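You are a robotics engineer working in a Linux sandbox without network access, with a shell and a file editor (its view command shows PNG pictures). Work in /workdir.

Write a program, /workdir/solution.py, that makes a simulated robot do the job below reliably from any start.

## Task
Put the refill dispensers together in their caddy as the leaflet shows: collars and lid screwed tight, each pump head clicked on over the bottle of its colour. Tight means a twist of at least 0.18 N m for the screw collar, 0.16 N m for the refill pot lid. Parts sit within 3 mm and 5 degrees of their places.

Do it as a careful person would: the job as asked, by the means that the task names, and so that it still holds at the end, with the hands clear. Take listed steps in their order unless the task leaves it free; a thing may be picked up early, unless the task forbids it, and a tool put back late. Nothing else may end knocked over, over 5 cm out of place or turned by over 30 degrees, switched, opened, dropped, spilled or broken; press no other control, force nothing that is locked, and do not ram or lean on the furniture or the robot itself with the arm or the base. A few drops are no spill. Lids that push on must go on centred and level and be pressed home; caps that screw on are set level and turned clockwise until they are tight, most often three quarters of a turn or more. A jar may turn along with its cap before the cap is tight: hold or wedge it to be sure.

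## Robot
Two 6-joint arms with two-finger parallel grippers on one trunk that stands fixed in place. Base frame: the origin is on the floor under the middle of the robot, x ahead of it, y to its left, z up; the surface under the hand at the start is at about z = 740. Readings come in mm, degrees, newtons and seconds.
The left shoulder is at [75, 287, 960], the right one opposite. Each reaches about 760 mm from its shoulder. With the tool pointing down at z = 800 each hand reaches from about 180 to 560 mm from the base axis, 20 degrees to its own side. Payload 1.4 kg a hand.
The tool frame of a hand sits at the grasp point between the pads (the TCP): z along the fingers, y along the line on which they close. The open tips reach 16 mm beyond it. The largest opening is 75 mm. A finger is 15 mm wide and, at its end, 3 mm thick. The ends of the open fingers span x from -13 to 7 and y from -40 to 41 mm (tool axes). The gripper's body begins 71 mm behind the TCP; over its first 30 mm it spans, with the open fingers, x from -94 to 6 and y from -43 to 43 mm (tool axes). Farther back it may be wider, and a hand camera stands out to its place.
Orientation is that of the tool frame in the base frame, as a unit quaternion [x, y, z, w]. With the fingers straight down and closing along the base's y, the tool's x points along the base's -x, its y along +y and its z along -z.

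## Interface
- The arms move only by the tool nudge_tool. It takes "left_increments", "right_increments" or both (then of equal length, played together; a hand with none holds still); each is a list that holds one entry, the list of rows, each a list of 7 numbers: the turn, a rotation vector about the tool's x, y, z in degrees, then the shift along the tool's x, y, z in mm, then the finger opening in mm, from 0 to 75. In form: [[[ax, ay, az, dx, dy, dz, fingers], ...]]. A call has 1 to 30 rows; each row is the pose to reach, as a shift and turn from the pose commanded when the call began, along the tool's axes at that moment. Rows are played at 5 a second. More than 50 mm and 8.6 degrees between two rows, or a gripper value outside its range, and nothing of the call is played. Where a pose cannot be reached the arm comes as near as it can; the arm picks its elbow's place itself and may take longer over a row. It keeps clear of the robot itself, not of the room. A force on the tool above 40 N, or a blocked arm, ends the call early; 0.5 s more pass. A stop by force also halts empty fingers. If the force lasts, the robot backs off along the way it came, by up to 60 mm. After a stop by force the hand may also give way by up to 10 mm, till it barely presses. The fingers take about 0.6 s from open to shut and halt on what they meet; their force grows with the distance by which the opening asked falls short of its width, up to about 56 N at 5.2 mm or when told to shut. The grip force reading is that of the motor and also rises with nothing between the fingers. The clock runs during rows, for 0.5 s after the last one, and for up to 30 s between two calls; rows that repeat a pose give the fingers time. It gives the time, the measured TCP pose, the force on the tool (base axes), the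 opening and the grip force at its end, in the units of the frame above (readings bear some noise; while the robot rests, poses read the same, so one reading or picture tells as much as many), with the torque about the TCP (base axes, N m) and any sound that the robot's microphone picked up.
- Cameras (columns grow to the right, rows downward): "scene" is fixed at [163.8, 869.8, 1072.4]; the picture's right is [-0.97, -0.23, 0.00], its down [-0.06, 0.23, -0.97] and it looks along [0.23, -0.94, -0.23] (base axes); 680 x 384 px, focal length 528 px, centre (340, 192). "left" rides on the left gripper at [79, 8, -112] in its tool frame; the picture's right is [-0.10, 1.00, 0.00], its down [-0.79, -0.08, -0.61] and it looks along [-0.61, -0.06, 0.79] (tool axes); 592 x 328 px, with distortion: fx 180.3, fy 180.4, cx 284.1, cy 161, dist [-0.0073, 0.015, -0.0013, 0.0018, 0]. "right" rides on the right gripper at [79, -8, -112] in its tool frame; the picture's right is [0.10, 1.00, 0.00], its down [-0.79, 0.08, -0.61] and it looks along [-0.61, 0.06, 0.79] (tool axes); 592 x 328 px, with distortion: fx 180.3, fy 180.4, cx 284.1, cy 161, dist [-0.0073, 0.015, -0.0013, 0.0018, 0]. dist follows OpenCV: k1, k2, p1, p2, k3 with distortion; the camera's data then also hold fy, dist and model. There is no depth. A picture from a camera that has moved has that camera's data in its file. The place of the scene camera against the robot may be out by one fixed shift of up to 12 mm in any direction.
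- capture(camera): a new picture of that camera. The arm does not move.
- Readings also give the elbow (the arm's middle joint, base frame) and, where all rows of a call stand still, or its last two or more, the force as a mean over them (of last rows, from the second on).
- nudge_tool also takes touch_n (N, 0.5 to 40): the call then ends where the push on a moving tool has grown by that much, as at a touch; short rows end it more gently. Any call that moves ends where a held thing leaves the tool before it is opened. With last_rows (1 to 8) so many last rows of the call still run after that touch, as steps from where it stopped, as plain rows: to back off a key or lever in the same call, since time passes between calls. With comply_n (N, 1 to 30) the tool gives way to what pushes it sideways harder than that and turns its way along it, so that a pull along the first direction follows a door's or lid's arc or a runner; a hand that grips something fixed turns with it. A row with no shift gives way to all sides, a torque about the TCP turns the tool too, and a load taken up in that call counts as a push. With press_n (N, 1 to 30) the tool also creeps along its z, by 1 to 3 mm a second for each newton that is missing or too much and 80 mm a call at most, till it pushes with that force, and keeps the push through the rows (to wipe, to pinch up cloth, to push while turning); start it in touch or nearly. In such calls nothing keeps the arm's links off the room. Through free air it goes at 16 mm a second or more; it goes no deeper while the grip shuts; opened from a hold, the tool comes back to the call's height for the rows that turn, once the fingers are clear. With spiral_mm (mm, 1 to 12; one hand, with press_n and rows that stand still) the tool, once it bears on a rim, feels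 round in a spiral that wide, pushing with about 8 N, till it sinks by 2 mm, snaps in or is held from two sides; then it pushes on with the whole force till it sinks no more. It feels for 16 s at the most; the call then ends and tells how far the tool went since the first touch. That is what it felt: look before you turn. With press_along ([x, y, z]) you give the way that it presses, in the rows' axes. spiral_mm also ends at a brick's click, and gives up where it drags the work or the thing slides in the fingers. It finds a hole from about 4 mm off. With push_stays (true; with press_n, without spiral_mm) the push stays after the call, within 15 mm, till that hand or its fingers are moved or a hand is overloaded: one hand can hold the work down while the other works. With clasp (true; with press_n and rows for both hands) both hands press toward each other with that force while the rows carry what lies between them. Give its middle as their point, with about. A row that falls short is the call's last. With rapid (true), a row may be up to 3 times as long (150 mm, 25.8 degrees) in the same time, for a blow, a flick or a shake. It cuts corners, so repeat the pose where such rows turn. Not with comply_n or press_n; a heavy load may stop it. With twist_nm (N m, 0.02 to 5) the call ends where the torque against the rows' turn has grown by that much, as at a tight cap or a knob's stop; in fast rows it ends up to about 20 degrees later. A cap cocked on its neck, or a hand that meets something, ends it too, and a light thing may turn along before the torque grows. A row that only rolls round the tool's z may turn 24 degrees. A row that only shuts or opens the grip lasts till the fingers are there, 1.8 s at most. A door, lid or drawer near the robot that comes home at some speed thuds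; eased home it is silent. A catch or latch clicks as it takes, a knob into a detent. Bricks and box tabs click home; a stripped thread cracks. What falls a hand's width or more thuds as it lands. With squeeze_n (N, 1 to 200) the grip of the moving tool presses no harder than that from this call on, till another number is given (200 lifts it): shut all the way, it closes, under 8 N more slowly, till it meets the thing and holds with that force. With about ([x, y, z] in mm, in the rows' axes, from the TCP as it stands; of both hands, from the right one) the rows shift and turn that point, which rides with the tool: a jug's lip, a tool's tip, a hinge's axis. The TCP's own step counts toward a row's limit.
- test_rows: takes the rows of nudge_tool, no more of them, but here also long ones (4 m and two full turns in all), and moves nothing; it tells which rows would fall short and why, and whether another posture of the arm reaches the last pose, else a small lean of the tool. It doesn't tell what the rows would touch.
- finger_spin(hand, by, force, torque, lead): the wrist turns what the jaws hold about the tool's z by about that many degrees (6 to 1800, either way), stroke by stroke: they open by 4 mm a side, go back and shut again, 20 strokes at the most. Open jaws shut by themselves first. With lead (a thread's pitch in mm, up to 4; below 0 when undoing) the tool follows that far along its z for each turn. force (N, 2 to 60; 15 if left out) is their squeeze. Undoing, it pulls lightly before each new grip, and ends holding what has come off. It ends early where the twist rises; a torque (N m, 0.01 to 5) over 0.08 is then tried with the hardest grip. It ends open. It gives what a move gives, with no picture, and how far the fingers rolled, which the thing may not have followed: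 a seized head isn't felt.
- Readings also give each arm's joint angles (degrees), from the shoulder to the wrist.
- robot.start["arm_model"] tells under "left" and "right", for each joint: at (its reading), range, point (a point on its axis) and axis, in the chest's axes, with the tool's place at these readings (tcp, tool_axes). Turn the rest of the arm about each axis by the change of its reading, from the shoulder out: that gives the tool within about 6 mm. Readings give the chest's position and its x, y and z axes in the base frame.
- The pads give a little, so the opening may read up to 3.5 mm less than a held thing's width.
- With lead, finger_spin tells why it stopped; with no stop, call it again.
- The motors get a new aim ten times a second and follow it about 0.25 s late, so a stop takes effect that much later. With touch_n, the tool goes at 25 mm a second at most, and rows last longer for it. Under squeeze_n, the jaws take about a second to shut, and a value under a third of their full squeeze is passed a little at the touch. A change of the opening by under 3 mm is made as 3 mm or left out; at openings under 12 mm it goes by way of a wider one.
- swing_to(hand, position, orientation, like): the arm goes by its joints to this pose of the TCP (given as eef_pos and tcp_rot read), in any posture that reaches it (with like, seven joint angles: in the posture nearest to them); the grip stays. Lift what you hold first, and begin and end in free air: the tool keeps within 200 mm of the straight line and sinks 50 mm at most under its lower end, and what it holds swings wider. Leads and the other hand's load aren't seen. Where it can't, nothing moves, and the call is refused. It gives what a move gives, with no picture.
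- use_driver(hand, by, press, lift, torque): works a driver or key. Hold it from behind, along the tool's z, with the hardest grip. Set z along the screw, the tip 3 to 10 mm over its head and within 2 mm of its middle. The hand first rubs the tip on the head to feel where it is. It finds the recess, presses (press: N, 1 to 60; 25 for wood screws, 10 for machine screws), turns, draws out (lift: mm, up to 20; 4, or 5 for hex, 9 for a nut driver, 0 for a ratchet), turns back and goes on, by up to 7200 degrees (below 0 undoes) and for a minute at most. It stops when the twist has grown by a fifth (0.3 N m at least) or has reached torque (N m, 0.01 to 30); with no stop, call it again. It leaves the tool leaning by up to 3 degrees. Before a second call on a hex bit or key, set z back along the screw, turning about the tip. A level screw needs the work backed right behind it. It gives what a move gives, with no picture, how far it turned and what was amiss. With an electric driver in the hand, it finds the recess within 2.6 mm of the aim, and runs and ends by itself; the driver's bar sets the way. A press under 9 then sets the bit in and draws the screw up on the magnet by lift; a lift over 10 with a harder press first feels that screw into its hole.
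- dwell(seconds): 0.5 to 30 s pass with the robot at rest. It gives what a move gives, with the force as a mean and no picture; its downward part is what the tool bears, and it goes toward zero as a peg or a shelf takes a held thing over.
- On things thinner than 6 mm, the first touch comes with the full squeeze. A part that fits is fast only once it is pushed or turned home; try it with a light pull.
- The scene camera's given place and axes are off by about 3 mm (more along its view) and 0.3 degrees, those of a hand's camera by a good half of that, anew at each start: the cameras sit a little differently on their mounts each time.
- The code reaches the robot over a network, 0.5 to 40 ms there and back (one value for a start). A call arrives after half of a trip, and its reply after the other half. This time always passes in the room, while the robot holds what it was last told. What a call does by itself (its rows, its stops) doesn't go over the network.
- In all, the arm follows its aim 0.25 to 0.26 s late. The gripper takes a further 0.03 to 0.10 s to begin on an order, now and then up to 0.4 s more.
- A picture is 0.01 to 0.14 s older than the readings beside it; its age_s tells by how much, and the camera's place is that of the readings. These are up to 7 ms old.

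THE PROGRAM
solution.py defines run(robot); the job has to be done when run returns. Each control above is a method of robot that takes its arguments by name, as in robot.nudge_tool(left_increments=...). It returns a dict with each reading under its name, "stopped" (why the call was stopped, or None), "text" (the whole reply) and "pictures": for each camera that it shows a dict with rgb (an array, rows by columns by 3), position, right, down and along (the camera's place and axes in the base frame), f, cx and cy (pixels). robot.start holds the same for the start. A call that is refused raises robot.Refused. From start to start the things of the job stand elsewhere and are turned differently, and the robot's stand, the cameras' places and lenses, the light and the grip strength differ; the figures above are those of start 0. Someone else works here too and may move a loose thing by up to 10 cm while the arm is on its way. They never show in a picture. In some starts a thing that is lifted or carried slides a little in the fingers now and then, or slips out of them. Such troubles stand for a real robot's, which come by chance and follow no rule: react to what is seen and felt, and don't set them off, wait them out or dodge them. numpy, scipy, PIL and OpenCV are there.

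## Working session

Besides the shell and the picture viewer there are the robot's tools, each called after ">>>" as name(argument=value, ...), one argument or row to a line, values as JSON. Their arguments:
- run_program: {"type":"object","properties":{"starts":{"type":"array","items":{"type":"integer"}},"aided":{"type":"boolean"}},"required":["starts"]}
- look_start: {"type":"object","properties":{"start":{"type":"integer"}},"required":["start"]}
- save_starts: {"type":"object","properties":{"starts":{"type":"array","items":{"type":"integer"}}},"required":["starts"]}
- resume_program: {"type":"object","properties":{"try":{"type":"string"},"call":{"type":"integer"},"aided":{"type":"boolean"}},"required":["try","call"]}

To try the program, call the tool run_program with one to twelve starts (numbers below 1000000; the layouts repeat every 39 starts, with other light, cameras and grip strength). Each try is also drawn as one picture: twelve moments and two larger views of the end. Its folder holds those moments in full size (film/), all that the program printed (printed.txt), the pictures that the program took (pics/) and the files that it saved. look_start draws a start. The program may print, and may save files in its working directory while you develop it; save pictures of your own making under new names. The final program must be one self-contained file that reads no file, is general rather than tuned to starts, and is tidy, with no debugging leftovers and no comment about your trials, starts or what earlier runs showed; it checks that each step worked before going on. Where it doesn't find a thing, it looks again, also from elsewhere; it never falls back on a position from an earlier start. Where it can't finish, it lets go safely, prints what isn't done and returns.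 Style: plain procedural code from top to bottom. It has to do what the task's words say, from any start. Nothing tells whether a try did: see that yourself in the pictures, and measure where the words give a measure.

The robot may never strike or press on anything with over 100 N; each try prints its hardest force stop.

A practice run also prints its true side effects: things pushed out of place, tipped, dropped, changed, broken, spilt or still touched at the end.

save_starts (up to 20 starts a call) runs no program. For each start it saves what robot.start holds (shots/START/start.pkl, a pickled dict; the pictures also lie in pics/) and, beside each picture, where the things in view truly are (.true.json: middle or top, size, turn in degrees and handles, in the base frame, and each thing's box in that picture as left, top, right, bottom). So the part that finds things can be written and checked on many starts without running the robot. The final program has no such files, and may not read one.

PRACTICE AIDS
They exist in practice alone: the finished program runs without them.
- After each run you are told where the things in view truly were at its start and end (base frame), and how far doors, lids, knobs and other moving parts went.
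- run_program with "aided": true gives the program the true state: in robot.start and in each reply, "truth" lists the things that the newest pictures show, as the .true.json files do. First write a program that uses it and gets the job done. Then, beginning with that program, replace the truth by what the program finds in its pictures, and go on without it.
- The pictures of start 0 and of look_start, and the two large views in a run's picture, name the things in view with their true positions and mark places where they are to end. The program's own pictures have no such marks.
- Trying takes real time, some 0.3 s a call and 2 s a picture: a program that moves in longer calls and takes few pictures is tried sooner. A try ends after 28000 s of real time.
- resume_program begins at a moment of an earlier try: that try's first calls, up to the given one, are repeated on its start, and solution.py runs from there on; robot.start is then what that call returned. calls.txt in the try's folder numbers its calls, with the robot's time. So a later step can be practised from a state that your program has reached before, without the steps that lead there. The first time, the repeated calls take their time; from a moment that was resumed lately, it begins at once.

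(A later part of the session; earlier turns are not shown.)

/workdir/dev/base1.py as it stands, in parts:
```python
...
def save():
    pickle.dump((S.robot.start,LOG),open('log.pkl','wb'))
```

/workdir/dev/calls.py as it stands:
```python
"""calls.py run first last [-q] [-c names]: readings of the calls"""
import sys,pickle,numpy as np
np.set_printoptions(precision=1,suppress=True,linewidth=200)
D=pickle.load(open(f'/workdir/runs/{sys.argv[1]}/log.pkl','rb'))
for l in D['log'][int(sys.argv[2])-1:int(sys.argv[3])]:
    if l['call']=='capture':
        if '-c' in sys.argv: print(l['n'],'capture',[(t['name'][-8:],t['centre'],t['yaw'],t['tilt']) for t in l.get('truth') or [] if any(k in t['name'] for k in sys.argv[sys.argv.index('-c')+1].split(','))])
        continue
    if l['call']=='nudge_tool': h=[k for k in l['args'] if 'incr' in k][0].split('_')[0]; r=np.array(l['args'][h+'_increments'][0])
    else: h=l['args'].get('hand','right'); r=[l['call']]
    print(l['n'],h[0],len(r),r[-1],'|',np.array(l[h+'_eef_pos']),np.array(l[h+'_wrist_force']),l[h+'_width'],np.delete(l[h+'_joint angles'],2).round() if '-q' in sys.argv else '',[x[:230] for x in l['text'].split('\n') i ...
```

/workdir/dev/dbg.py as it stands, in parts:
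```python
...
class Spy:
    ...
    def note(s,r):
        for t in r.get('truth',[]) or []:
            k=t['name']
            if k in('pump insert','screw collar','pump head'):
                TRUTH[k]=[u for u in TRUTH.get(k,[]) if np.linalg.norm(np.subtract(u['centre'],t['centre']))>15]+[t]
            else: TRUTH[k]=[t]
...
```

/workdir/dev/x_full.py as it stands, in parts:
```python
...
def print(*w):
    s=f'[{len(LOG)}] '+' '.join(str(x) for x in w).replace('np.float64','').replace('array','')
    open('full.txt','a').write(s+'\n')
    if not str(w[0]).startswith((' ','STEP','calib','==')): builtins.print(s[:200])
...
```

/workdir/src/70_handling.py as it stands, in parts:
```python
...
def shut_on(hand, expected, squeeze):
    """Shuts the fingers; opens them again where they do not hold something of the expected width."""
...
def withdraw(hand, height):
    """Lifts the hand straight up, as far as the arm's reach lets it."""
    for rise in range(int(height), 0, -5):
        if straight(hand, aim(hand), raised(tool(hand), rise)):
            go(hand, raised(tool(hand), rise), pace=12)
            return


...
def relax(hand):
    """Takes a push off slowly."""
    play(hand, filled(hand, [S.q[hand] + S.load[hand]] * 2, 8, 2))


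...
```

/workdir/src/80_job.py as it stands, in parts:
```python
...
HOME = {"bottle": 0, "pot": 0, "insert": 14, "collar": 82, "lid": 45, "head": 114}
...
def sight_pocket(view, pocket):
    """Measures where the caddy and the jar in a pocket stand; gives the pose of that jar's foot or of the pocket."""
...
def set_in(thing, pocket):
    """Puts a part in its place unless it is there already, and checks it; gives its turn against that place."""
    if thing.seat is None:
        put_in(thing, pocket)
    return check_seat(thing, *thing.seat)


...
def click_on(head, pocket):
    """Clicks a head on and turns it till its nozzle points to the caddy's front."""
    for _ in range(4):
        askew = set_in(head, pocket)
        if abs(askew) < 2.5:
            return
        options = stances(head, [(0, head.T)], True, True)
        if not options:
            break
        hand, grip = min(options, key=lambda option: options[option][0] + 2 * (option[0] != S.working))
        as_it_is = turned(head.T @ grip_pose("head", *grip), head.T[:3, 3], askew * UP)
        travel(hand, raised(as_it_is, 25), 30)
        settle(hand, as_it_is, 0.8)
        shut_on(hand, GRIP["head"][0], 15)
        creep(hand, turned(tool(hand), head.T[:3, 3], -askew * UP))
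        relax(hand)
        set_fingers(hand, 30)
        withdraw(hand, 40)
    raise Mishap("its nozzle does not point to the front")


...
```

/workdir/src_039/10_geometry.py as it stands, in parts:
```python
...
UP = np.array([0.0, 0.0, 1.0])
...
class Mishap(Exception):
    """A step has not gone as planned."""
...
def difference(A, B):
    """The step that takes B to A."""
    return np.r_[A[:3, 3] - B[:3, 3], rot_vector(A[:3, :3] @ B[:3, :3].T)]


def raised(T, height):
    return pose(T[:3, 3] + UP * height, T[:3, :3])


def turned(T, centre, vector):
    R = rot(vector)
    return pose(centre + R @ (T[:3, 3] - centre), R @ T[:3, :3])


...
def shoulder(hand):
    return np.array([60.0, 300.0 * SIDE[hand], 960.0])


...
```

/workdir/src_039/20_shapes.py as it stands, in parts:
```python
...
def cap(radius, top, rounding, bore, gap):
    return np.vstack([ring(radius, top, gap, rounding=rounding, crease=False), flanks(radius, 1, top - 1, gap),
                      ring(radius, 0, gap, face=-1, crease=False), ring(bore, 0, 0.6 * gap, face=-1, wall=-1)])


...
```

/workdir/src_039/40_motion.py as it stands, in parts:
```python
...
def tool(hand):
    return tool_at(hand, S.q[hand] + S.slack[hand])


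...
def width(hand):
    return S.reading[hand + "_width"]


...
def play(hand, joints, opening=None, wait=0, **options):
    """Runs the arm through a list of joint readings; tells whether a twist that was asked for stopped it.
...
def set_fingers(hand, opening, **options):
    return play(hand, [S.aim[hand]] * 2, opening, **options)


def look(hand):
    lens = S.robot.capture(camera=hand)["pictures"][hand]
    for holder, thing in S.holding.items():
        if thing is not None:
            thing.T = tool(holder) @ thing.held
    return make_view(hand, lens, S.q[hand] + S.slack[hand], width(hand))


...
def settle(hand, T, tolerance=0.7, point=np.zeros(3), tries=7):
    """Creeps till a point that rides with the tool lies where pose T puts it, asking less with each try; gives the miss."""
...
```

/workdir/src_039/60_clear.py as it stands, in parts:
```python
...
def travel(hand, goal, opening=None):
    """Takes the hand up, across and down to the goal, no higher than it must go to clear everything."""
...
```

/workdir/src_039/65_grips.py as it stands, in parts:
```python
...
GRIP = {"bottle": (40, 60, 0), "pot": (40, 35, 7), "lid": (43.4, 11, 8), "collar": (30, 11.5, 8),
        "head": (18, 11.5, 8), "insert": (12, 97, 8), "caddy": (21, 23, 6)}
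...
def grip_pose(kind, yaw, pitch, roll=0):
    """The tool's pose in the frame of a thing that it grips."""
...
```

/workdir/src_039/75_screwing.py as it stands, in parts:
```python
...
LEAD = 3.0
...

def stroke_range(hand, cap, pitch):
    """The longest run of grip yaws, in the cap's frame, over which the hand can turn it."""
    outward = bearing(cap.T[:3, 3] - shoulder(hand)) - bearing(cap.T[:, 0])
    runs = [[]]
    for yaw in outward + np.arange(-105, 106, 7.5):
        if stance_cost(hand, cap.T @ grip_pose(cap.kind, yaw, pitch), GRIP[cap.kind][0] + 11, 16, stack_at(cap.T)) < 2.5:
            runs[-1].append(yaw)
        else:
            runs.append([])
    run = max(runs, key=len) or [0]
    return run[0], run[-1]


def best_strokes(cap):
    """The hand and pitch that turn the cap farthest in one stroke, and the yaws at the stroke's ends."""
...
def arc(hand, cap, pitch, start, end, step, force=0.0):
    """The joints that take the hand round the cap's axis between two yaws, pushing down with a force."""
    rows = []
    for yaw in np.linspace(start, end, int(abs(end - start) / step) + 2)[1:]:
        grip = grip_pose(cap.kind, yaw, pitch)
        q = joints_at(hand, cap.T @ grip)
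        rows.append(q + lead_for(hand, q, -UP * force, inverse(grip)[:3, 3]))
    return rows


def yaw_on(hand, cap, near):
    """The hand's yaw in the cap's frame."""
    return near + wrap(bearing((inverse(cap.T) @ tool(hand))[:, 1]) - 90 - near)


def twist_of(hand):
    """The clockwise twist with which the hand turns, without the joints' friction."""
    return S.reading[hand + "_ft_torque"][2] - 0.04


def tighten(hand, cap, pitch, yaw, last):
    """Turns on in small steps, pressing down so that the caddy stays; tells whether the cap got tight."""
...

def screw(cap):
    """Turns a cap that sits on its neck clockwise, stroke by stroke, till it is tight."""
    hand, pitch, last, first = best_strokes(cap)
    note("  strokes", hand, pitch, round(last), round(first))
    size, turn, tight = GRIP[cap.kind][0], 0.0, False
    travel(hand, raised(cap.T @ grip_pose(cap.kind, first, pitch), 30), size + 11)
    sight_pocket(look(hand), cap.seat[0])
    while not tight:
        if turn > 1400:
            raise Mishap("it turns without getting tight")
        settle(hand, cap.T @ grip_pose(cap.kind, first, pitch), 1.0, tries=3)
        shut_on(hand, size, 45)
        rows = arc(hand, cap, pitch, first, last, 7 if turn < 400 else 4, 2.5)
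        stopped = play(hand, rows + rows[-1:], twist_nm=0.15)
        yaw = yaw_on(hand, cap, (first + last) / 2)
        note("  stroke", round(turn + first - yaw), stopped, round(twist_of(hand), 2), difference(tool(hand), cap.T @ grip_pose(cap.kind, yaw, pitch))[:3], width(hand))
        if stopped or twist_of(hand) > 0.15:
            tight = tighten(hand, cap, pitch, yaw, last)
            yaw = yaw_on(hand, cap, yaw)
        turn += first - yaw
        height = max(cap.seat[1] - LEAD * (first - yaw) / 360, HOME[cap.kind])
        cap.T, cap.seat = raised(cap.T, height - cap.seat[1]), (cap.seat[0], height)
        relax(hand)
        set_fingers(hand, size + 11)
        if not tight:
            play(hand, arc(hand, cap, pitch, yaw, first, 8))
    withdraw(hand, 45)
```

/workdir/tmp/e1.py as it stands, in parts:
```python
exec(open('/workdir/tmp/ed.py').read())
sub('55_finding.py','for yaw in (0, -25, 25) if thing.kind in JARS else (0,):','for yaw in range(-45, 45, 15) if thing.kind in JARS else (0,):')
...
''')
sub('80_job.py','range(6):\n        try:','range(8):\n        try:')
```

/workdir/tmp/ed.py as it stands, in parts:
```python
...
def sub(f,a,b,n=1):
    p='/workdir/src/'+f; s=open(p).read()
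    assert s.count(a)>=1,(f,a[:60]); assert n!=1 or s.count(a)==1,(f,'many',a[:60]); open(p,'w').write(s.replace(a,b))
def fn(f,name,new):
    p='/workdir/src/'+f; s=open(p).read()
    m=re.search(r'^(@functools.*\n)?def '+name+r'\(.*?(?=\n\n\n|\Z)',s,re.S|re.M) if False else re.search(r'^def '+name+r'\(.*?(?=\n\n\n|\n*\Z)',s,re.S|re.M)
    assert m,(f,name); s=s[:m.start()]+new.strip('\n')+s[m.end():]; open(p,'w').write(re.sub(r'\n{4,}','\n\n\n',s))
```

```bash
cd /workdir && python3 dev/calls.py 039_start34 626 667 -q -c "pink pump,caddy,head" | cut -c1-330 | sed -e 's/(.\{1,9\}, \[[0-9.]*, -[0-9.]*, 871.0\], [0-9.-]*, 0),\? \?//g' | cut -c1-250; grep -n "FRICTION\|BACKLASH\|STIFFNESS" src/10_geometry.py
```

```text
626 r 5 [ 1.5  0.8 -0.2  3.4 -4.5  9.9  0. ] | [311.3  12.4 883.8] [ 1.3  2.  14.6] 16.8 [49. 32. 85. 58. 95. 47.] ['heard: snap']
627 r 7 [ -5.8  -3.2   0.9 -12.9  14.8 -36.7   0. ] | [310.8  14.  886.1] [6.1 5.4 0. ] 16.8 [49. 32. 84. 58. 95. 47.] 
628 r 2 [ 0.   0.   0.   0.   0.   0.  28.8] | [311.3  13.5 885.8] [ 0.8 -0.1  1.7] 28.8 [49. 32. 84. 58. 95. 47.] 
629 r 7 [ -0.2   0.1  -0.1  -5.7   1.3 -41.4  28.8] | [311.4  13.5 922.7] [ 0.4  0.4 -0.6] 28.8 [49. 31. 77. 66. 95. 47.] 
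630 capture [('le caddy', [314.0, -23.0, 755.0], 90.0, 0), ('ump head', [323.0, -115.0, 871.0], 89.0, 0), ('ump head', [324.0, -53.0, 871.0], 91.0, 1), ('ump head', [323.0, 9.0, 871.0], 90.0, 0)]
631 r 7 [ -1.8  -0.2 -12.3   2.9   0.2  14.5  30. ] | [312.4  13.4 914.3] [-1.   0.2  1.2] 28.8 [49. 31. 79. 62. 94. 35.] 
632 r 14 [-0.1  0.4 -0.3  5.9  1.6 27.5 30. ] | [309.5  14.3 886.9] [ 0.6 -0.4  0.6] 28.8 [50. 32. 84. 57. 94. 35.] 
633 r 2 [ 0.2 -0.4  0.1 -1.8 -1.1 -3.7  0. ] | [310.1  14.1 887. ] [ 0.4 -0.3 -0.1] 17.3 [50. 32. 84. 57. 94. 35.] 
634 r 2 [ 0.8 -0.1  3.5 -0.9 -2.9 -0.8  0. ] | [311.3  13.1 887.1] [0.9 1.7 1.5] 17.3 [49. 32. 84. 57. 94. 38.] 
635 r 2 [-0.3  0.  -0.7 -0.4  1.3  0.8  0. ] | [311.   13.4 887. ] [0.1 0.4 0.4] 17.3 [49. 32. 84. 57. 94. 38.] 
636 r 2 [ 0.  0.  0.  0.  0.  0. 30.] | [311.1  13.2 887. ] [ 0.1 -0.2  0.4] 30.2 [49. 32. 84. 57. 94. 38.] 
637 r 7 [ -0.1   0.   -0.3  -5.2   0.6 -39.6  30. ] | [311.   13.4 920.9] [ 0.6  0.4 -1.1] 30.2 [49. 31. 77. 65. 94. 38.] 
638 capture [('le caddy', [314.0, -23.0, 755.0], 90.0, 0), ('ump head', [323.0, -115.0, 871.0], 89.0, 0), ('ump head', [324.0, -53.0, 871.0], 91.0, 1), ('ump head', [323.0, 9.0, 871.0], 88.0, 0)]
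639 r 4 [ 0.4  0.   4.5  2.7 -0.1 15.7 30. ] | [309.4  13.7 908.3] [ 1.9  2.7 -0.2] 30.2 [49. 31. 80. 62. 94. 42.] 
640 r 11 [ 0.4  0.   0.4  2.7 -2.  28.  30. ] | [311.   12.7 885.3] [0.5 0.8 1.1] 30.2 [49. 32. 85. 57. 95. 42.] 
641 r 2 [-0.3 -0.  -0.1  0.3  1.  -2.6  0. ] | [310.8  13.  885.4] [-0.9 -0.2  0.6] 17.4 [49. 32. 85. 57. 94. 42.] 
642 r 2 [-0.9  0.1 -4.1  1.1  3.   0.8  0. ] | [310.2  13.6 885.6] [-1.4 -2.9  0.1] 17.4 [49. 32. 84. 57. 94. 39.] 
643 r 2 [ 0.5 -0.1  0.7 -0.4 -2.  -1.1  0. ] | [310.7  12.9 885.6] [ 0.2  0.7 -0.4] 17.4 [49. 32. 84. 57. 94. 39.] 
644 r 2 [ 0.  0.  0.  0.  0.  0. 30.] | [310.4  13.1 885.6] [ 0.7 -0.1 -0.8] 30.4 [49. 32. 84. 57. 94. 39.] 
645 r 7 [  0.1   0.    0.1  -6.2  -0.9 -39.6  30. ] | [311.3  12.3 921.1] [-0.2 -0.4 -1.5] 30.4 [49. 31. 77. 65. 94. 39.] 
646 capture [('le caddy', [314.0, -23.0, 755.0], 90.0, 0), ('ump head', [323.0, -115.0, 871.0], 89.0, 0), ('ump head', [324.0, -53.0, 871.0], 91.0, 1), ('ump head', [323.0, 9.0, 871.0], 91.0, 0)]
647 r 4 [-0.8 -0.1 -4.2  2.2  0.5 14.4 30. ] | [311.5  11.5 910.2] [1.2 1.3 0.5] 30.4 [49. 31. 80. 62. 94. 35.] 
648 r 12 [-0.1  0.4 -0.4  5.8  1.5 27.5 30. ] | [310.6  13.7 886.7] [1.1 0.2 1.1] 30.4 [50. 32. 84. 57. 94. 35.] 
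649 r 2 [-0.4 -0.4  0.6 -1.8 -0.8 -3.1 30. ] | [311.   13.6 886.8] [0.2 0.4 0.8] 30.4 [49. 32. 84. 57. 94. 35.] 
650 r 2 [ 0.4 -0.  -0.2 -1.  -0.6 -0.4  0. ] | [311.   13.6 887. ] [-0.3  0.2 -0.1] 17.4 [49. 32. 84. 57. 94. 35.] 
651 r 2 [ 0.7 -0.1  3.6 -0.  -1.9 -1.2  0. ] | [311.3  13.6 887.2] [1.  1.9 1.3] 17.4 [49. 32. 84. 57. 94. 37.] 
652 r 2 [-0.5  0.2 -0.9 -0.1  1.8  0.8  0. ] | [311.1  13.8 887.1] [1.8 1.6 0.5] 17.4 [49. 32. 84. 57. 94. 37.] 
653 r 2 [ 0.  0.  0.  0.  0.  0. 30.] | [311.1  13.8 887.1] [-0.9 -0.9 -1.1] 30.4 [49. 32. 84. 57. 94. 37.] 
654 r 7 [ -0.1   0.   -0.2  -5.1   1.1 -39.6  30. ] | [310.4  14.4 924.3] [4.8 6.4 0.1] 30.4 [49. 31. 77. 65. 94. 37.] 
655 capture [('le caddy', [314.0, -23.0, 755.0], 90.0, 0), ('ump head', [323.0, -115.0, 871.0], 89.0, 0), ('ump head', [324.0, -53.0, 871.0], 91.0, 1), ('ump head', [323.0, 9.0, 871.0], 88.0, 0)]
656 r 4 [ 0.9 -0.2  4.8  3.  -0.7 15.8 30. ] | [308.5  14.7 910.5] [-4.7 -6.9 -1.9] 30.4 [49. 31. 80. 63. 94. 42.] 
657 r 12 [ 0.4  0.   0.3  3.2 -1.5 27.9 30. ] | [310.3  13.3 887. ] [-0.5  0.6  1.9] 30.4 [49. 32. 84. 58. 94. 42.] 
658 r 2 [-0.4  0.2 -0.3 -0.   1.1 -4.1  0. ] | [309.9  13.5 887.2] [ 0.6 -0.3 -0.3] 17.5 [49. 32. 84. 58. 94. 42.] 
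659 r 2 [-0.9  0.1 -4.4  1.3  2.8  0.8  0. ] | [308.9  13.3 887.3] [-1.8 -3.2  0. ] 17.5 [49. 32. 84. 58. 94. 38.] 
660 r 2 [ 0.5  0.   0.6  0.2 -2.5 -1.2  0. ] | [309.3  13.1 887.3] [ 0.4  0.  -0.8] 17.5 [49. 32. 84. 58. 94. 38.] 
661 r 2 [ 0.  0.  0.  0.  0.  0. 30.] | [309.3  12.8 887.3] [-0.3 -0.6 -0.5] 30.5 [49. 32. 84. 58. 94. 38.] 
662 r 7 [  0.1   0.    0.2  -6.   -0.9 -39.6  30. ] | [309.1  11.4 922.8] [ 0.   0.2 -1. ] 30.5 [49. 31. 77. 66. 94. 38.] 
663 r 2 [ 0.3  0.3 -0.1  1.4 -0.5  4.3 30. ] | [308.9  11.5 922.7] [-0.6  0.2  0.3] 30.5 [49. 31. 77. 66. 94. 38.] 
664 r 9 [ -0.    0.   -0.   -6.4  -0.2 -49.5  30. ] | [310.   11.4 973.2] [-2.  -2.6 -1.3] 30.5 [49. 31. 66. 77. 94. 38.] 
665 r 13 [-10.8 -18.1 -38.7  38.6 -45.8  26.4  75. ] | [284.7 -40.9 940.2] [1.5 2.3 0.1] 74.6 [ 49.   2. 112.  40.  90.  -1.] 
666 capture [('le caddy', [314.0, -23.0, 755.0], 90.0, 0), ('ump head', [323.0, -115.0, 871.0], 89.0, 0), ('ump head', [324.0, -53.0, 871.0], 91.0, 1), ('ump head', [323.0, 9.0, 871.0], 92.0, 1)]
667 capture [('le caddy', [314.0, -23.0, 755.0], 90.0, 0), ('ump head', [323.0, -115.0, 871.0], 89.0, 0), ('ump head', [324.0, -53.0, 871.0], 91.0, 1), ('ump head', [323.0, 9.0, 871.0], 92.0, 1)]
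19:BACKLASH = np.array([0.12, 0.0, 0.0, 0.0, 0.05, 0.0])
20:FRICTION = np.array([0.14, 0.35, 0.17, 0.22, 0.22, 0.18])  # degrees by which a moving joint trails
21:STIFFNESS = np.array([1.35, 1.35, 1.35, 0.175, 0.175, 0.175])  # N m a degree
```

```bash
cd /workdir && cat tmp/ed.py && cat dev/dbg.py dev/x_full.py && cat src/62_looking.py && grep -n "RESTS" -A12 src/55_finding.py | head -60
```

```text
import re
def sub(f,a,b,n=1):
    p='/workdir/src/'+f; s=open(p).read()
    assert s.count(a)>=1,(f,a[:60]); assert n!=1 or s.count(a)==1,(f,'many',a[:60]); open(p,'w').write(s.replace(a,b))
def fn(f,name,new):
    p='/workdir/src/'+f; s=open(p).read()
    m=re.search(r'^(@functools.*\n)?def '+name+r'\(.*?(?=\n\n\n|\Z)',s,re.S|re.M) if False else re.search(r'^def '+name+r'\(.*?(?=\n\n\n|\n*\Z)',s,re.S|re.M)
    assert m,(f,name); s=s[:m.start()]+new.strip('\n')+s[m.end():]; open(p,'w').write(re.sub(r'\n{4,}','\n\n\n',s))
import pickle, time
LOG=[]; TRUTH={}
class Spy:
    def __init__(s,robot): s.r=robot; s.start=robot.start; s.Refused=robot.Refused; s.note(robot.start)
    def note(s,r):
        for t in r.get('truth',[]) or []:
            k=t['name']
            if k in('pump insert','screw collar','pump head'):
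                TRUTH[k]=[u for u in TRUTH.get(k,[]) if np.linalg.norm(np.subtract(u['centre'],t['centre']))>15]+[t]
            else: TRUTH[k]=[t]
    def __getattr__(s,name):
        def f(**k):
            r=getattr(s.r,name)(**k); s.note(r)
            LOG.append(dict(call=name,args=k,**{a:({c:{u:v for u,v in p.items() if u!='rgb'} for c,p in b.items()} if a=='pictures' else b) for a,b in r.items()},things=[(t.number,t.kind,t.colour,None if t.T is None else t.T.copy(),t.held,t.seat) for t in S.things if t.kind in RESTS] if name=='capture' else None,q={h:S.q[h]+S.slack[h] for h in S.q},opening=dict(S.opening),n=len(LOG)+1)); return r
        return f
def dump(**k):
    pickle.dump(dict(start={k:v for k,v in S.robot.start.items() if k!='pictures'},log=LOG,errors=getattr(S,'errors',None),truth=TRUTH,**k),open('log.pkl','wb'))
def truth_pose(t):
    return pose([t['centre'][0],t['centre'][1],t['foot_top_z'][0]],rot_z(t['yaw']))
np.set_printoptions(precision=2, suppress=True, linewidth=200)
def checkpoint(tag=''):
    n=len(LOG)+getattr(S,'calls0',0); d={k:v for k,v in vars(S).items() if k not in('robot','reading')}; d['calls0']=n
    pickle.dump(d,open(f'state_{n}.pkl','wb')); print('== checkpoint',n,tag,round(time.process_time()))
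def restore(robot,run,n):
    begin(Spy(robot)); vars(S).update(pickle.load(open(f'/workdir/runs/{run}/state_{n}.pkl','rb')))
    global NUMBERS; NUMBERS=itertools.count(1000)
import builtins, traceback
_lines=[]
def print(*w):
    s=f'[{len(LOG)}] '+' '.join(str(x) for x in w).replace('np.float64','').replace('array','')
    open('full.txt','a').write(s+'\n')
    if not str(w[0]).startswith((' ','STEP','calib','==')): builtins.print(s[:200])
def note(*w):
    if w[0]=='STEP': checkpoint(w[1])
    print(*w)
    if w[0] in('  refit','  load','  shut','  seat') and LOG[-1].get('truth'):
        pass
_run=run
def run(robot):
    try: _run(Spy(robot))
    except Exception: print('CRASH',traceback.format_exc()[-900:]); builtins.print(traceback.format_exc()[-700:])
    finally: dump(things=S.things)
# ---------------------------------------------------------------- looking closely

def hidden_share(eye, target, blinds):
    """How much of what lies round a point these things hide from an eye."""
    points = target + 8 * np.vstack([np.eye(3), -np.eye(3)])
    return np.any([is_hidden(apply(inverse(b.T), eye), apply(inverse(b.T), points), b.kind, 3) for b in blinds], 0).mean()


def viewpoint(target, distance, skip=(), direction=None):
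    """The best hand and pose for a picture of a point, if asked from a direction; and how bad they are."""
    best = np.inf, None, None
    blinds = [thing for thing in things_of("rack", *RESTS) if thing not in skip]
    hands = [hand for hand in SIDE if S.holding[hand] is None]
    for hand, yaw, pitch, lean, extra in itertools.product(hands, (0, -35, 35, -70, 70), (12, 25, 0, 38, 50), (19, 7), (0, 35, 70)):
        R = tool_axes(bearing(target - shoulder(hand)) + yaw, pitch)
        ray = R @ rot_y(-lean) @ UP
        eye = target - (distance + extra) * ray
        cost = 0.5 * (hand != S.working) + (extra / 40) ** 2 + 4 * (pitch > 40)
        cost += 12 * (1 + ray @ direction) if direction is not None else (yaw / 90) ** 2 + ((pitch + lean - 30) / 25) ** 2
        T = pose(eye - R @ MOUNT[hand][:3, 3], R)
        if cost < best[0] and (cost := cost + stance_cost(hand, T, 75, 0, wanted=35)) < best[0]:
            best = min(best, (cost + 8 * hidden_share(eye, target, blinds), hand, T), key=lambda option: option[0])
    return best


def look_at(target, distance, skip=(), direction=None):
    _, hand, T = viewpoint(target, distance, skip, direction)
    if hand is None:
        raise Mishap("no hand can get a view of the place")
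    travel(hand, T, 75)
    return look(hand)


def slant(angle):
    """The direction of a camera that looks down at a slant, from the robot's side or by an angle beside it."""
    return unit(UP - 0.6 * heading(angle))


def standing(thing, loose, upward=0.3):
    """The freedoms of a thing that stands on something."""
    is_round = thing.kind in ("lid", "collar", "insert") and abs(thing.T[2, 2]) > 0.9
    return [loose, loose, upward, 0.1, 0.1, 0.01 if is_round else loose * (3 if thing.kind == "head" else 1)]


def refit(thing, views, spread, reaches=(4, 3, 2, 2), scatter=0.0, about=None):
    """Fits a thing anew near where it is thought to be; tells whether the views bear that out, None where they hide it."""
    others = [other for other in things_of("rack", *RESTS) if other is not thing]
    shifts = [np.zeros(3)] + [scatter * heading(angle) for angle in range(0, 360, 60) if scatter]
    yaws = (0, -8, 8) if thing.kind in ("head", *JARS) and spread[5] > 2 else (0,)
    starts = [moved(thing.T, np.r_[shift, 0, 0, yaw]) for shift in shifts for yaw in yaws]
    fits = [fit_edges(thing, T, views, spread, reaches, others, SWELL[thing.kind], about) for T in starts]
    fit = max(fits, key=lambda fit: fit.match - 0.012 * np.linalg.norm(difference(fit.T, thing.T) * [1, 1, 1, 0, 0, 0.5 * (thing.kind in JARS)]))
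    note("  refit", thing.kind, fit.count, round(fit.match, 2), round(fit.size, 3), difference(fit.T, thing.T))
    if fit.count < 12:
        return None
    if fit.match < (0.55 if thing.kind in ("caddy", "rack") else 0.45):
        return False
    thing.T, thing.match = fit.T, fit.match
    if thing is S.caddy:
        follow_caddy()
    return True


def rack_places():
    return [things_of("rack")[0].T @ pose([along, 0, 10]) for along in RACK_HOLES]


def in_rack(thing):
    return thing.kind == "insert" and thing.seat is None and thing.T is not None and thing.T[2, 2] > 0.9


def loose_parts():
    return [thing for thing in S.things if thing.colour and thing.seat is None and thing.held is None and not in_rack(thing)]


def resight(thing, views, loose, reaches=(4, 3, 2, 2), scatter=0.0):
    """Like refit for a thing that stands about; an insert in the rack is placed by the rack."""
    if in_rack(thing):
        rack, board = things_of("rack")[0], things_of("board")[0]
        rack.T = board.T @ pose([0, RACK_Y, BOARD_TOP])
        if refit(rack, views[-1:], [4, 4, 1, 0.2, 0.2, 2], (6, 4, 3, 2, 2), 6):
            board.T = pose([*apply(rack.T, [0, -RACK_Y, 0])[:2], TABLE], rot_z(bearing(rack.T[:, 0])))
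            for insert in filter(in_rack, things_of("insert")):
                insert.T = min(rack_places(), key=lambda T: np.linalg.norm((T - insert.T)[:3, 3]))
            sight = pose(thing.T[:3, 3], rot_z(bearing((thing.T - views[-1].camera)[:, 3])))
            return refit(thing, views, [0.3, 1.5, 0.3, 0.1, 0.1, 0.01], (3, 2, 2), about=sight)
    is_grazing = unit(views[-1].camera[:3, 3] - centre(thing))[2] < 0.45
    return refit(thing, views, standing(thing, loose, 1.5 if is_grazing else 0.3), reaches, scatter)


def sweeps(last):
    """Ever more pictures in which to look for a thing: round its last place, then all over the table."""
    if last is not None:
        yield [look_at(last, 300, direction=slant(angle)) for angle in (-50, 50)]
    board, tray = things_of("board")[0], things_of("tray")[0]
    sides = [(board, -1), (tray, 1)] if last is None or last[1] < 0 else [(tray, 1), (board, -1)]
    for near, side in sides:
        yield [look_at(near.T[:3, 3] + [x, side * y, 0], 270, direction=unit(UP - [0.4, 0, 0]))
               for x, y in ((-90, 110), (150, 90), (150, -90), (-90, -110), (-60, -280), (120, -280))]


def locate(thing):
    """Finds a loose thing from close by, and looks farther round where it is not at its last place."""
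    last, views = None if thing.T is None else centre(thing), []
    distance = 190 + np.linalg.norm(extent(thing.kind)[1])
    for direction in () if last is None else (None, slant(-45), slant(45)) if in_rack(thing) else (None,):
        views.append(look_at(last, distance, [thing], direction))
        if in_rack(thing) and resight(thing, views[-1:], 3, scatter=4):
            return
    if views and find(thing, views, last) and thing.score > 1.5 and thing.T[2, 2] > 0.9:
        return
    all_views = []
    for views in itertools.chain([views] if views else [], sweeps(last)):
        all_views += views
        if find(thing, views):
            place = centre(thing)
            close = [look_at(place, distance, [thing], slant(angle)) for angle in (-45, 45)]
            if find(thing, close, place):
                return
    find_all([part for part in loose_parts() if part.colour == thing.colour], all_views)
    raise Mishap("it is not to be seen")


def follow_caddy():
    """Moves what sits in the caddy along with it."""
    for thing in S.things:
        if thing.seat is not None:
            thing.T = seat_at(*thing.seat)


def seat_at(pocket, height):
    return S.caddy.T @ seat_pose(pocket, height)


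def likely_caddies(views):
    """Poses near which the views may show the caddy, going by its empty pockets and by the colours of its jars."""
    jars, yaw = [jar for jar in things_of(*JARS) if jar.seat], bearing(S.caddy.T[:, 0])
    guesses = [pose(T[:3, 3], rot_z(yaw + wrap(bearing(T[:, 0]) - yaw, 180))) @ pose([along, 0, 0])
               for view in views if len(jars) < 3 for _, T in caddy_guesses(view)[:2] for along in (0, -62, 62)]
    layers = []
    for jar in jars:
        share, x = share_maps(views, (jar.colour,), jar.T[2, 3] + SOLIDS[jar.kind][0][2][2])[0], POCKETS[jar.seat[0]]
        layers += [(share, x - 20, x + 20, -20, 20, 2), (share, x - 32, x + 32, -32, 32, -0.7)]
    if layers:
        T = best_patch(layers, yaw + np.arange(-60, 61, 4), True)
        guesses += [T] + [moved(T, np.r_[size * heading(angle), 0, 0, 0]) for size in (9, 18) for angle in range(0, 360, 45)]
    return guesses


def locate_caddy():
    """Finds the caddy from close by, and looks farther round where it is not at its last place."""
    caddy, inside = S.caddy, [thing for thing in S.things if thing.seat]
    enough = 0.75 - 0.035 * min(len(inside), 4)

    def shows(view):
        return refit(caddy, [view], standing(caddy, 5), (6, 4, 3, 2, 2)) and caddy.match > enough

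    first = look_at(centre(caddy), 260, inside + [caddy])
    if shows(first):
        return
    for views in itertools.chain([[first]], sweeps(centre(caddy))):
        fits = [fit_edges(caddy, T, views, standing(caddy, 10), (7, 5, 3, 2, 2), inside) for T in likely_caddies(views)]
        best = max(fits, key=lambda fit: fit.match * (fit.count > 60))
        note("  caddy search", len(views), best.count, best.match, difference(best.T, caddy.T))
        if best.match > enough and best.count > 60:
            caddy.T = best.T
            follow_caddy()
            if shows(look_at(centre(caddy), 260, inside + [caddy])):
                return
    raise Mishap("the caddy is not to be seen")


def lettering(view, side):
    """How much more fine detail the middle of a long side of the caddy has than the wood round it."""
    along, up = np.meshgrid(np.arange(-60, 60.1, 0.5), np.arange(4, 26.1, 0.5))
    face = apply(S.caddy.T, np.stack([along, np.full_like(along, 38 * side), up], -1))
    light = np.log(sample(view.image.mean(2), project(view.lens, view.camera, face), cv2.INTER_CUBIC).clip(0) + 4)
    detail = np.abs(cv2.GaussianBlur(light, (0, 0), 1.5, sigmaY=2.5) - cv2.GaussianBlur(light, (0, 0), 6, sigmaY=2.5))
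    band = np.abs(up - 15) < 5
    return np.percentile(detail[band & (np.abs(along) < 26)], 75) / np.percentile(detail[np.abs(along) > 32], 75)


def find_front():
    """Tells the caddy's front by its logo, and turns its pose round where that is on the other side."""
    caddy, votes = S.caddy, []
    faces = [(side, apply(caddy.T, [0, 38 * side, 15]), unit(1.3 * side * caddy.T[:3, 1] + UP)) for side in (-1, 1)]
    side, middle, direction = min(faces, key=lambda face: viewpoint(face[1], 150, [caddy], face[2])[0])
    for turn in (0, -25, 25):
        view = look_at(middle, 150, [caddy], rot_z(turn) @ direction)
        if not refit(caddy, [view], standing(caddy, 5), (6, 4, 3, 2, 2)):
            raise Mishap("it is not where it was")
        votes.append(np.log(lettering(view, side) / 1.7))
        note("  lettering", side, np.exp(votes[-1]) * 1.7)
        if abs(sum(votes)) > 0.35:
            break
    if (sum(votes) > 0) == (side > 0):
        caddy.T = caddy.T @ pose([0, 0, 0], rot_z(180))
8:RESTS = {"bottle": [np.eye(3), LYING], "pot": [np.eye(3), LYING, rot_x(180)],
9-         "lid": [np.eye(3), rot_x(180)], "collar": [np.eye(3), LYING, rot_x(180)],
10-         "head": [np.eye(3), rot_x(180), LYING @ rot_z(76.5), LYING @ rot_z(-76.5)], "insert": [rot_x(83.5)],
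11-         "caddy": [np.eye(3)]}
12-UPRIGHT = {"bottle": 0.15, "pot": 0.2, "lid": 0.08, "collar": 0.08, "head": 0.04, "insert": 0.0}  # how much likelier that is
13-
14-
15-def new_thing(kind, T=None, colour=None):
16-    thing = SimpleNamespace(number=next(NUMBERS), kind=kind, T=T, colour=colour, held=None, match=1.0, seat=None)
17-    S.things.append(thing)
18-    return thing
19-
20-
--
45:    covered = sum(silhouette(view, other.kind, other.T) for other in things_of("rack", *RESTS) if other is not thing)
46-    return (view.free > 0) & (cv2.dilate(covered, np.ones((3, 3), np.uint8)) == 0)
47-
48-
49-def share_maps(views, names, z, masks=None):
50-    """For each colour and each cell of a level plane, the share of the views that show the colour there."""
51-    grid = np.stack(np.broadcast_arrays(XS[:, None], YS[None, :], float(z)), -1)
52-    total = np.zeros(grid.shape[:2] + (len(names) + 1,))
53-    for view, mask in zip(views, masks or [view.free > 0 for view in views]):
54-        layers = np.dstack([mask & colours(view)[name] for name in names] + [mask]).astype(np.float32)
55-        ray = view.camera[:3, 3] - grid
56-        steepness = np.maximum(ray[..., 2], 0) / np.linalg.norm(ray, axis=2)
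57-        total += sample(layers, project(view.lens, view.camera, grid)) * (steepness ** 3 * (steepness > 0.25))[..., None]
--
182:    taken = [other for other in things_of("leaflet", "wall", "cloth", *RESTS) if other is not thing]
183-    for z in TABLE + np.array({"bottle": (70, 25), "pot": (50, 25)}.get(thing.kind, (13,))):
184-        share = share_maps(views, (thing.colour,), z, masks)[0]
185-        score = cv2.GaussianBlur(share, (0, 0), 0.6 * size) - cv2.GaussianBlur(share, (0, 0), 2.5 * size)
186-        peaks = np.argwhere(S.table & (score > 0.08) & (score == cv2.dilate(score, np.ones((11, 11), np.uint8))))
187-        spots = [np.array([XS[i], YS[j], TABLE + 4 + middle_of(thing.kind)[2]]) for i, j in sorted(peaks, key=lambda p: -score[tuple(p)])]
188-        points += [spot for spot in spots if all(gap_to(other, np.r_[spot, 0][None]) > 3 for other in taken)
189-                   and all(np.linalg.norm(spot - point) > 8 for point in points)][:5]
190-    return points
191-
192-
193-def edge_match(thing, T, views):
194-    """The pose near T that the views bear out by their edges, each on its own, and how well they do."""
195:    others = [other for other in things_of("rack", *RESTS) if other is not thing]
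196-    fits = [fit_edges(thing, T, [view], [3, 3, 0.3, 0.1, 0.1, 8], (4, 3, 2, 2), others, SWELL[thing.kind]) for view in views]
197-    step = np.median([difference(fit.T, T) for fit in fits], 0) * [1, 1, 0, 0, 0, 1]
198-    return sum(fit.match * fit.count for fit in fits) / (sum(fit.count for fit in fits) + 5), moved(T, step)
199-
200-
201-def shows_socket(T, views):
202-    """Whether the upper end of a head that stands at pose T has the dark hole in it."""
203-    top, circle = apply(T, middle_of("head")) + 9 * UP, np.array([heading(angle) for angle in range(0, 360, 30)])
204-    lights = [[sample(view.image, project(view.lens, view.camera, top + radius * circle)).sum(1) for radius in (1.5, 6)] for view in views]
205-    return np.median([np.percentile(inner, 25) / (np.median(outer) + 1) for inner, outer in lights]) < 0.55
206-
207-
--
221:        for rest in RESTS[thing.kind] if windows and (near is None or np.linalg.norm((point - near)[:2]) < 25) else ():
222-            turns = sorted((rot_z(yaw) @ rest for yaw in range(0, 360, 20)),
223-                           key=lambda R: -likeness(thing, resting(thing.kind, R, point), windows))
224-            found.append((*climb(thing, turns[0], point, windows), windows))
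225-    for score, T, windows in sorted(found, key=lambda item: -item[0])[:5]:
```

```bash
cd /workdir && cat > solution.py <<'E'
import numpy as np
def run(robot):
    def show(tag, r): print(tag, np.round(r["right_eef_pos"],1), r["right_ft_torque"], r["right_wrist_force"], r["right_width"], r["stopped"])
    show("start", robot.start)
    robot.capture(camera="right"); robot.capture(camera="scene")
    # same grip, push off and a little lift, then go on turning
    r = robot.nudge_tool(right_increments=[[[0,0,0,-8,0,-20,0],[0,0,0,-15,0,-33,0],[0,0,0,-15,0,-33,0]]]); show("relaxed", r)
    r = robot.nudge_tool(right_increments=[[[0,0,0,0,0,0,54]]*2]); show("open", r)
    r = robot.nudge_tool(right_increments=[[[0,0,0,-0.5,0,-5,54]]*3]); show("up", r)
    r = robot.nudge_tool(right_increments=[[[0,0,0,0,0,0,0]]*2]); show("shut", r)
    for i in range(6):
        r = robot.nudge_tool(right_increments=[[[0.3,0,2,0,0,0,0],[0.55,0,4,0,0,0,0],[0.55,0,4,0,0,0,0]]]); show("turn", r)
    r = robot.capture(camera="right")
    print([(t["name"], t["centre"], t["yaw"]) for t in r.get("truth", []) if "pot" in t["name"] or "caddy" in t["name"]])
E
```

```text
(no output)
```

>>> resume_program(
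  try="039_start38",
  call=732,
  aided=true,
)

```text
start 38: the program ran to its end; ended at 1392 s after 13 calls; force stops 0; side effects: rd lid is still touched; picture: runs/040_start38/film.png
truly, at the start (base frame, mm): bottle caddy middle [396.0, 31.0, 755.0], turned 114.0 degrees; cleanser dispenser middle [441.0, 259.0, 795.0], turned 43.0 degrees; pump insert middle [468.0, -173.0, 812.0], turned -93.0 degrees; toner dispenser middle [464.0, 345.0, 795.0], turned 97.0 degrees; pump insert middle [465.0, -243.0, 812.0], turned -93.0 degrees; lotion dispenser middle [545.0, 190.0, 787.0], turned -165.0 degrees; pump insert middle [462.0, -313.0, 812.0], turned -93.0 degrees; refill pot middle [370.0, 340.0, 776.0], turned -90.0 degrees; screw collar middle [406.0, -148.0, 756.0], turned -134.0 degrees; pump head middle [560.0, -225.0, 749.0], turned -111.0 degrees; screw collar middle [356.0, -265.0, 756.0], turned -143.0 degrees; pump head middle [328.0, -307.0, 757.0], turned -93.0 degrees; screw collar middle [577.0, -293.0, 748.0], turned 167.0 degrees; pump head middle [351.0, -161.0, 757.0], turned -10.0 degrees; refill pot lid middle [370.0, 260.0, 756.0], turned -90.0 degrees; bottle board middle [415.0, 300.0, 745.0], turned -90.0 degrees
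truly, at the end (base frame, mm): bottle caddy middle [318.0, 25.0, 755.0], turned 88.0 degrees; cleanser dispenser middle [315.0, -68.0, 795.0], turned 88.0 degrees; pump insert middle [319.0, 56.0, 816.0], turned -81.0 degrees; toner dispenser middle [317.0, -6.0, 795.0], turned -2.0 degrees; pump insert middle [317.0, -5.0, 816.0], turned -113.0 degrees; lotion dispenser middle [319.0, 56.0, 795.0], turned 88.0 degrees; refill pot middle [321.0, 118.0, 776.0], turned -93.0 degrees; screw collar middle [317.0, -6.0, 838.0], turned -90.0 degrees; pump head middle [324.0, -67.0, 871.0], turned 89.0 degrees; pump head middle [326.0, -6.0, 871.0], turned 88.0 degrees; screw collar middle [319.0, 56.0, 838.0], turned 123.0 degrees; pump head middle [328.0, 56.0, 871.0], turned 88.0 degrees; refill pot lid middle [321.0, 118.0, 803.0], turned -109.0 degrees; bottle board middle [415.0, 300.0, 745.0], turned -90.0 degrees; pump board middle [400.0, -240.0, 789.0], turned -93.0 degrees; refill set leaflet middle [716.0, 23.0, 873.0], turned -90.0 degrees
start [318.5 117.9 810.7] [-0.03, -0.16, 0.37] [-2.2, -2.0, 8.7] 42.9 None
relaxed [319.5 119.3 813.3] [0.16, -0.13, 0.2] [-1.8, -4.0, 0.6] 42.9 None
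open [318.5 118.4 811.9] [-0.01, -0.05, 0.1] [0.7, 1.8, 0.1] 53.8 None
up [319.5 118.6 819.5] [0.03, -0.07, 0.06] [-2.6, -2.9, -0.9] 53.8 None
shut [319.3 118.8 820.3] [-0.03, -0.07, 0.06] [4.5, 6.6, 1.7] 42.9 None
turn [318.2 118.9 819.4] [0.06, -0.08, 0.12] [-6.0, -9.6, 0.1] 42.9 None
turn [319.2 119.1 819.9] [0.04, -0.03, 0.03] [1.5, 2.2, 0.7] 42.9 None
turn [318.9 119.4 819.8] [0.05, 0.01, 0.09] [1.6, 2.7, 0.4] 42.9 None
turn [318.7 119.6 819.8] [0.09, 0.03, 0.1] [1.5, 3.6, 1.4] 42.9 None
turn [318.2 119.2 819.6] [0.0, -0.02, 0.1] [-5.9, -6.5, -0.4] 42.9 None
turn [317.7 120.  819.7] [0.1, -0.04, 0.1] [-5.0, -8.6, 0.1] 42.9 None
[('bottle caddy', [318.0, 25.0, 755.0], 88.0), ('refill pot', [321.0, 118.0, 776.0], -93.0), ('refill pot lid', [321.0, 118.0, 803.0], -109.0)]
```

```bash
cd /workdir && ls runs/040_start38/pics/ && python3 - <<'E'
from PIL import Image
import glob
fs=sorted(glob.glob('runs/040_start38/pics/*.png'))
print(fs)
r=[f for f in fs if 'right' in f]; s=[f for f in fs if 'scene' in f]
a=Image.open(r[0]).rotate(180).crop((200,20,420,200)).resize((880,720),Image.LANCZOS)
b=Image.open(s[-1]).crop((230,160,450,340)).resize((880,720),Image.LANCZOS)
o=Image.new('RGB',(1760,720)); o.paste(a,(0,0)); o.paste(b,(880,0)); o.save('tmp/a.png')
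E
```

```text
790_right.json
790_right.png
791_scene.json
791_scene.png
802_right.json
802_right.png
['runs/040_start38/pics/790_right.png', 'runs/040_start38/pics/791_scene.png', 'runs/040_start38/pics/802_right.png']
```

View /workdir/tmp/a.png

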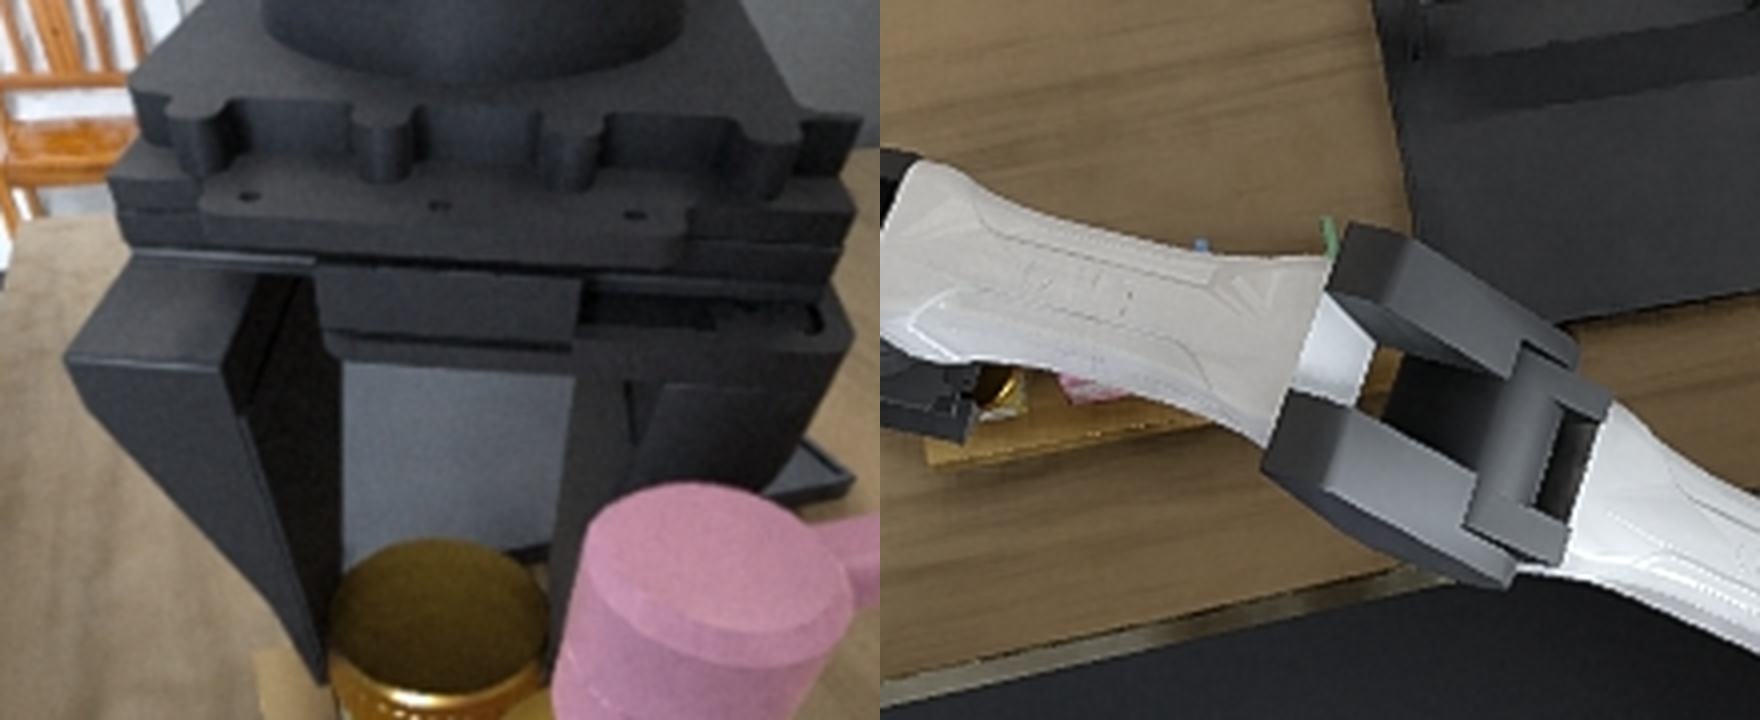

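```bash
cd /workdir && python3 - <<'E'
exec(open('/workdir/tmp/ed.py').read())
f='75_screwing.py'
sub(f,'''def stroke_range(hand, cap, pitch):''','''def high_grip(cap, yaw, pitch):
    """A grip high on a cap, which keeps the fingertips off the jar's shoulder."""
    return raised(grip_pose(cap.kind, yaw, pitch), 2.5 + pitch / 15)


def stroke_range(hand, cap, pitch):''')
sub(f,"cap.T @ grip_pose(cap.kind, yaw, pitch), GRIP[cap.kind][0] + 11, 16,","cap.T @ high_grip(cap, yaw, pitch), GRIP[cap.kind][0] + 11, 16,")
sub(f,"        grip = grip_pose(cap.kind, yaw, pitch)\n","        grip = high_grip(cap, yaw, pitch)\n")
fn(f,'screw','''
def screw(cap):
    """Turns a cap that sits on its neck clockwise, stroke by stroke, till a fresh grip finds it tight."""
    hand, pitch, last, first = best_strokes(cap)
    note("  strokes", hand, pitch, round(last), round(first))
    size, turn, tight = GRIP[cap.kind][0], 0.0, False
    travel(hand, raised(cap.T @ high_grip(cap, first, pitch), 30), size + 11)
    sight_pocket(look(hand), cap.seat[0])
    while turn < 1400:
        settle(hand, cap.T @ high_grip(cap, first, pitch), 1.0, tries=3)
        shut_on(hand, size, 45)
        yaw = first
        if not tight:
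            rows = arc(hand, cap, pitch, first, last, 7 if turn < 400 else 4, 2.5)
            tight = play(hand, rows + rows[-1:], twist_nm=0.15) or twist_of(hand) > 0.15
            yaw = yaw_on(hand, cap, (first + last) / 2)
            note("  stroke", round(turn + first - yaw), tight, round(twist_of(hand), 2), difference(tool(hand), cap.T @ high_grip(cap, yaw, pitch))[:3], width(hand))
        if tight:
            tight = tighten(hand, cap, pitch, yaw, last)
            yaw = yaw_on(hand, cap, yaw)
            note("  tightened", round(turn + first - yaw), round(first - yaw), tight)
        turn += first - yaw
        height = max(cap.seat[1] - LEAD * (first - yaw) / 360, HOME[cap.kind])
        cap.T, cap.seat = raised(cap.T, height - cap.seat[1]), (cap.seat[0], height)
        relax(hand)
        set_fingers(hand, size + 11)
        if tight and first - yaw < 12:
            withdraw(hand, 45)
            return
        play(hand, arc(hand, cap, pitch, yaw, first, 8))
    raise Mishap("it turns without getting tight")
''')
f='80_job.py'
sub(f,'''    for _ in range(4):
        askew = set_in(head, pocket)
        if abs(askew) < 2.5:''','''    for allowed in (2.5, 2.8, 3.1, 3.5):
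        askew = set_in(head, pocket)
        if abs(askew) < allowed:''')
sub(f,"turned(tool(hand), head.T[:3, 3], -askew * UP))","turned(tool(hand), head.T[:3, 3], -np.sign(askew) * (abs(askew) - 1) * UP))")
E
python3 dev/build.py dev/dbg.py dev/x_full.py; cat tmp/st.py | head -30
```

```text
2294 lines
"""per step: trials, strokes, final twist"""
import sys,re,glob
for f in sorted(glob.glob(f'/workdir/runs/{sys.argv[1]}_*/full.txt')):
    steps=re.split(r'\[\d+\] STEP ',open(f).read())[1:]; out=[]
    for s in steps[2:-1]:
        name=s.split('\n')[0]; k=[w for w in('bottle into','pot into','insert','collar','head','lid') if w in name][0][0]
        o=f"{k}{s.count(' hover ')}"+'r'*(s.count(' plan ')-1)
        if k in'cl':
            t=re.findall(r'tighten \S+ (\S+)',s); st=re.findall(r' stroke (\d+)',s); o+=f"({st[-1] if st else ''},{t[-1][1:] if t else ''})"
        if k=='h':
            p=re.findall(r'press (\d+).*(True|False)',s); o+=f"({p[-1][0]}{p[-1][1][0]})" if p else ''
        out.append(o)
    print(f.split('/')[-2][9:],*out)
```

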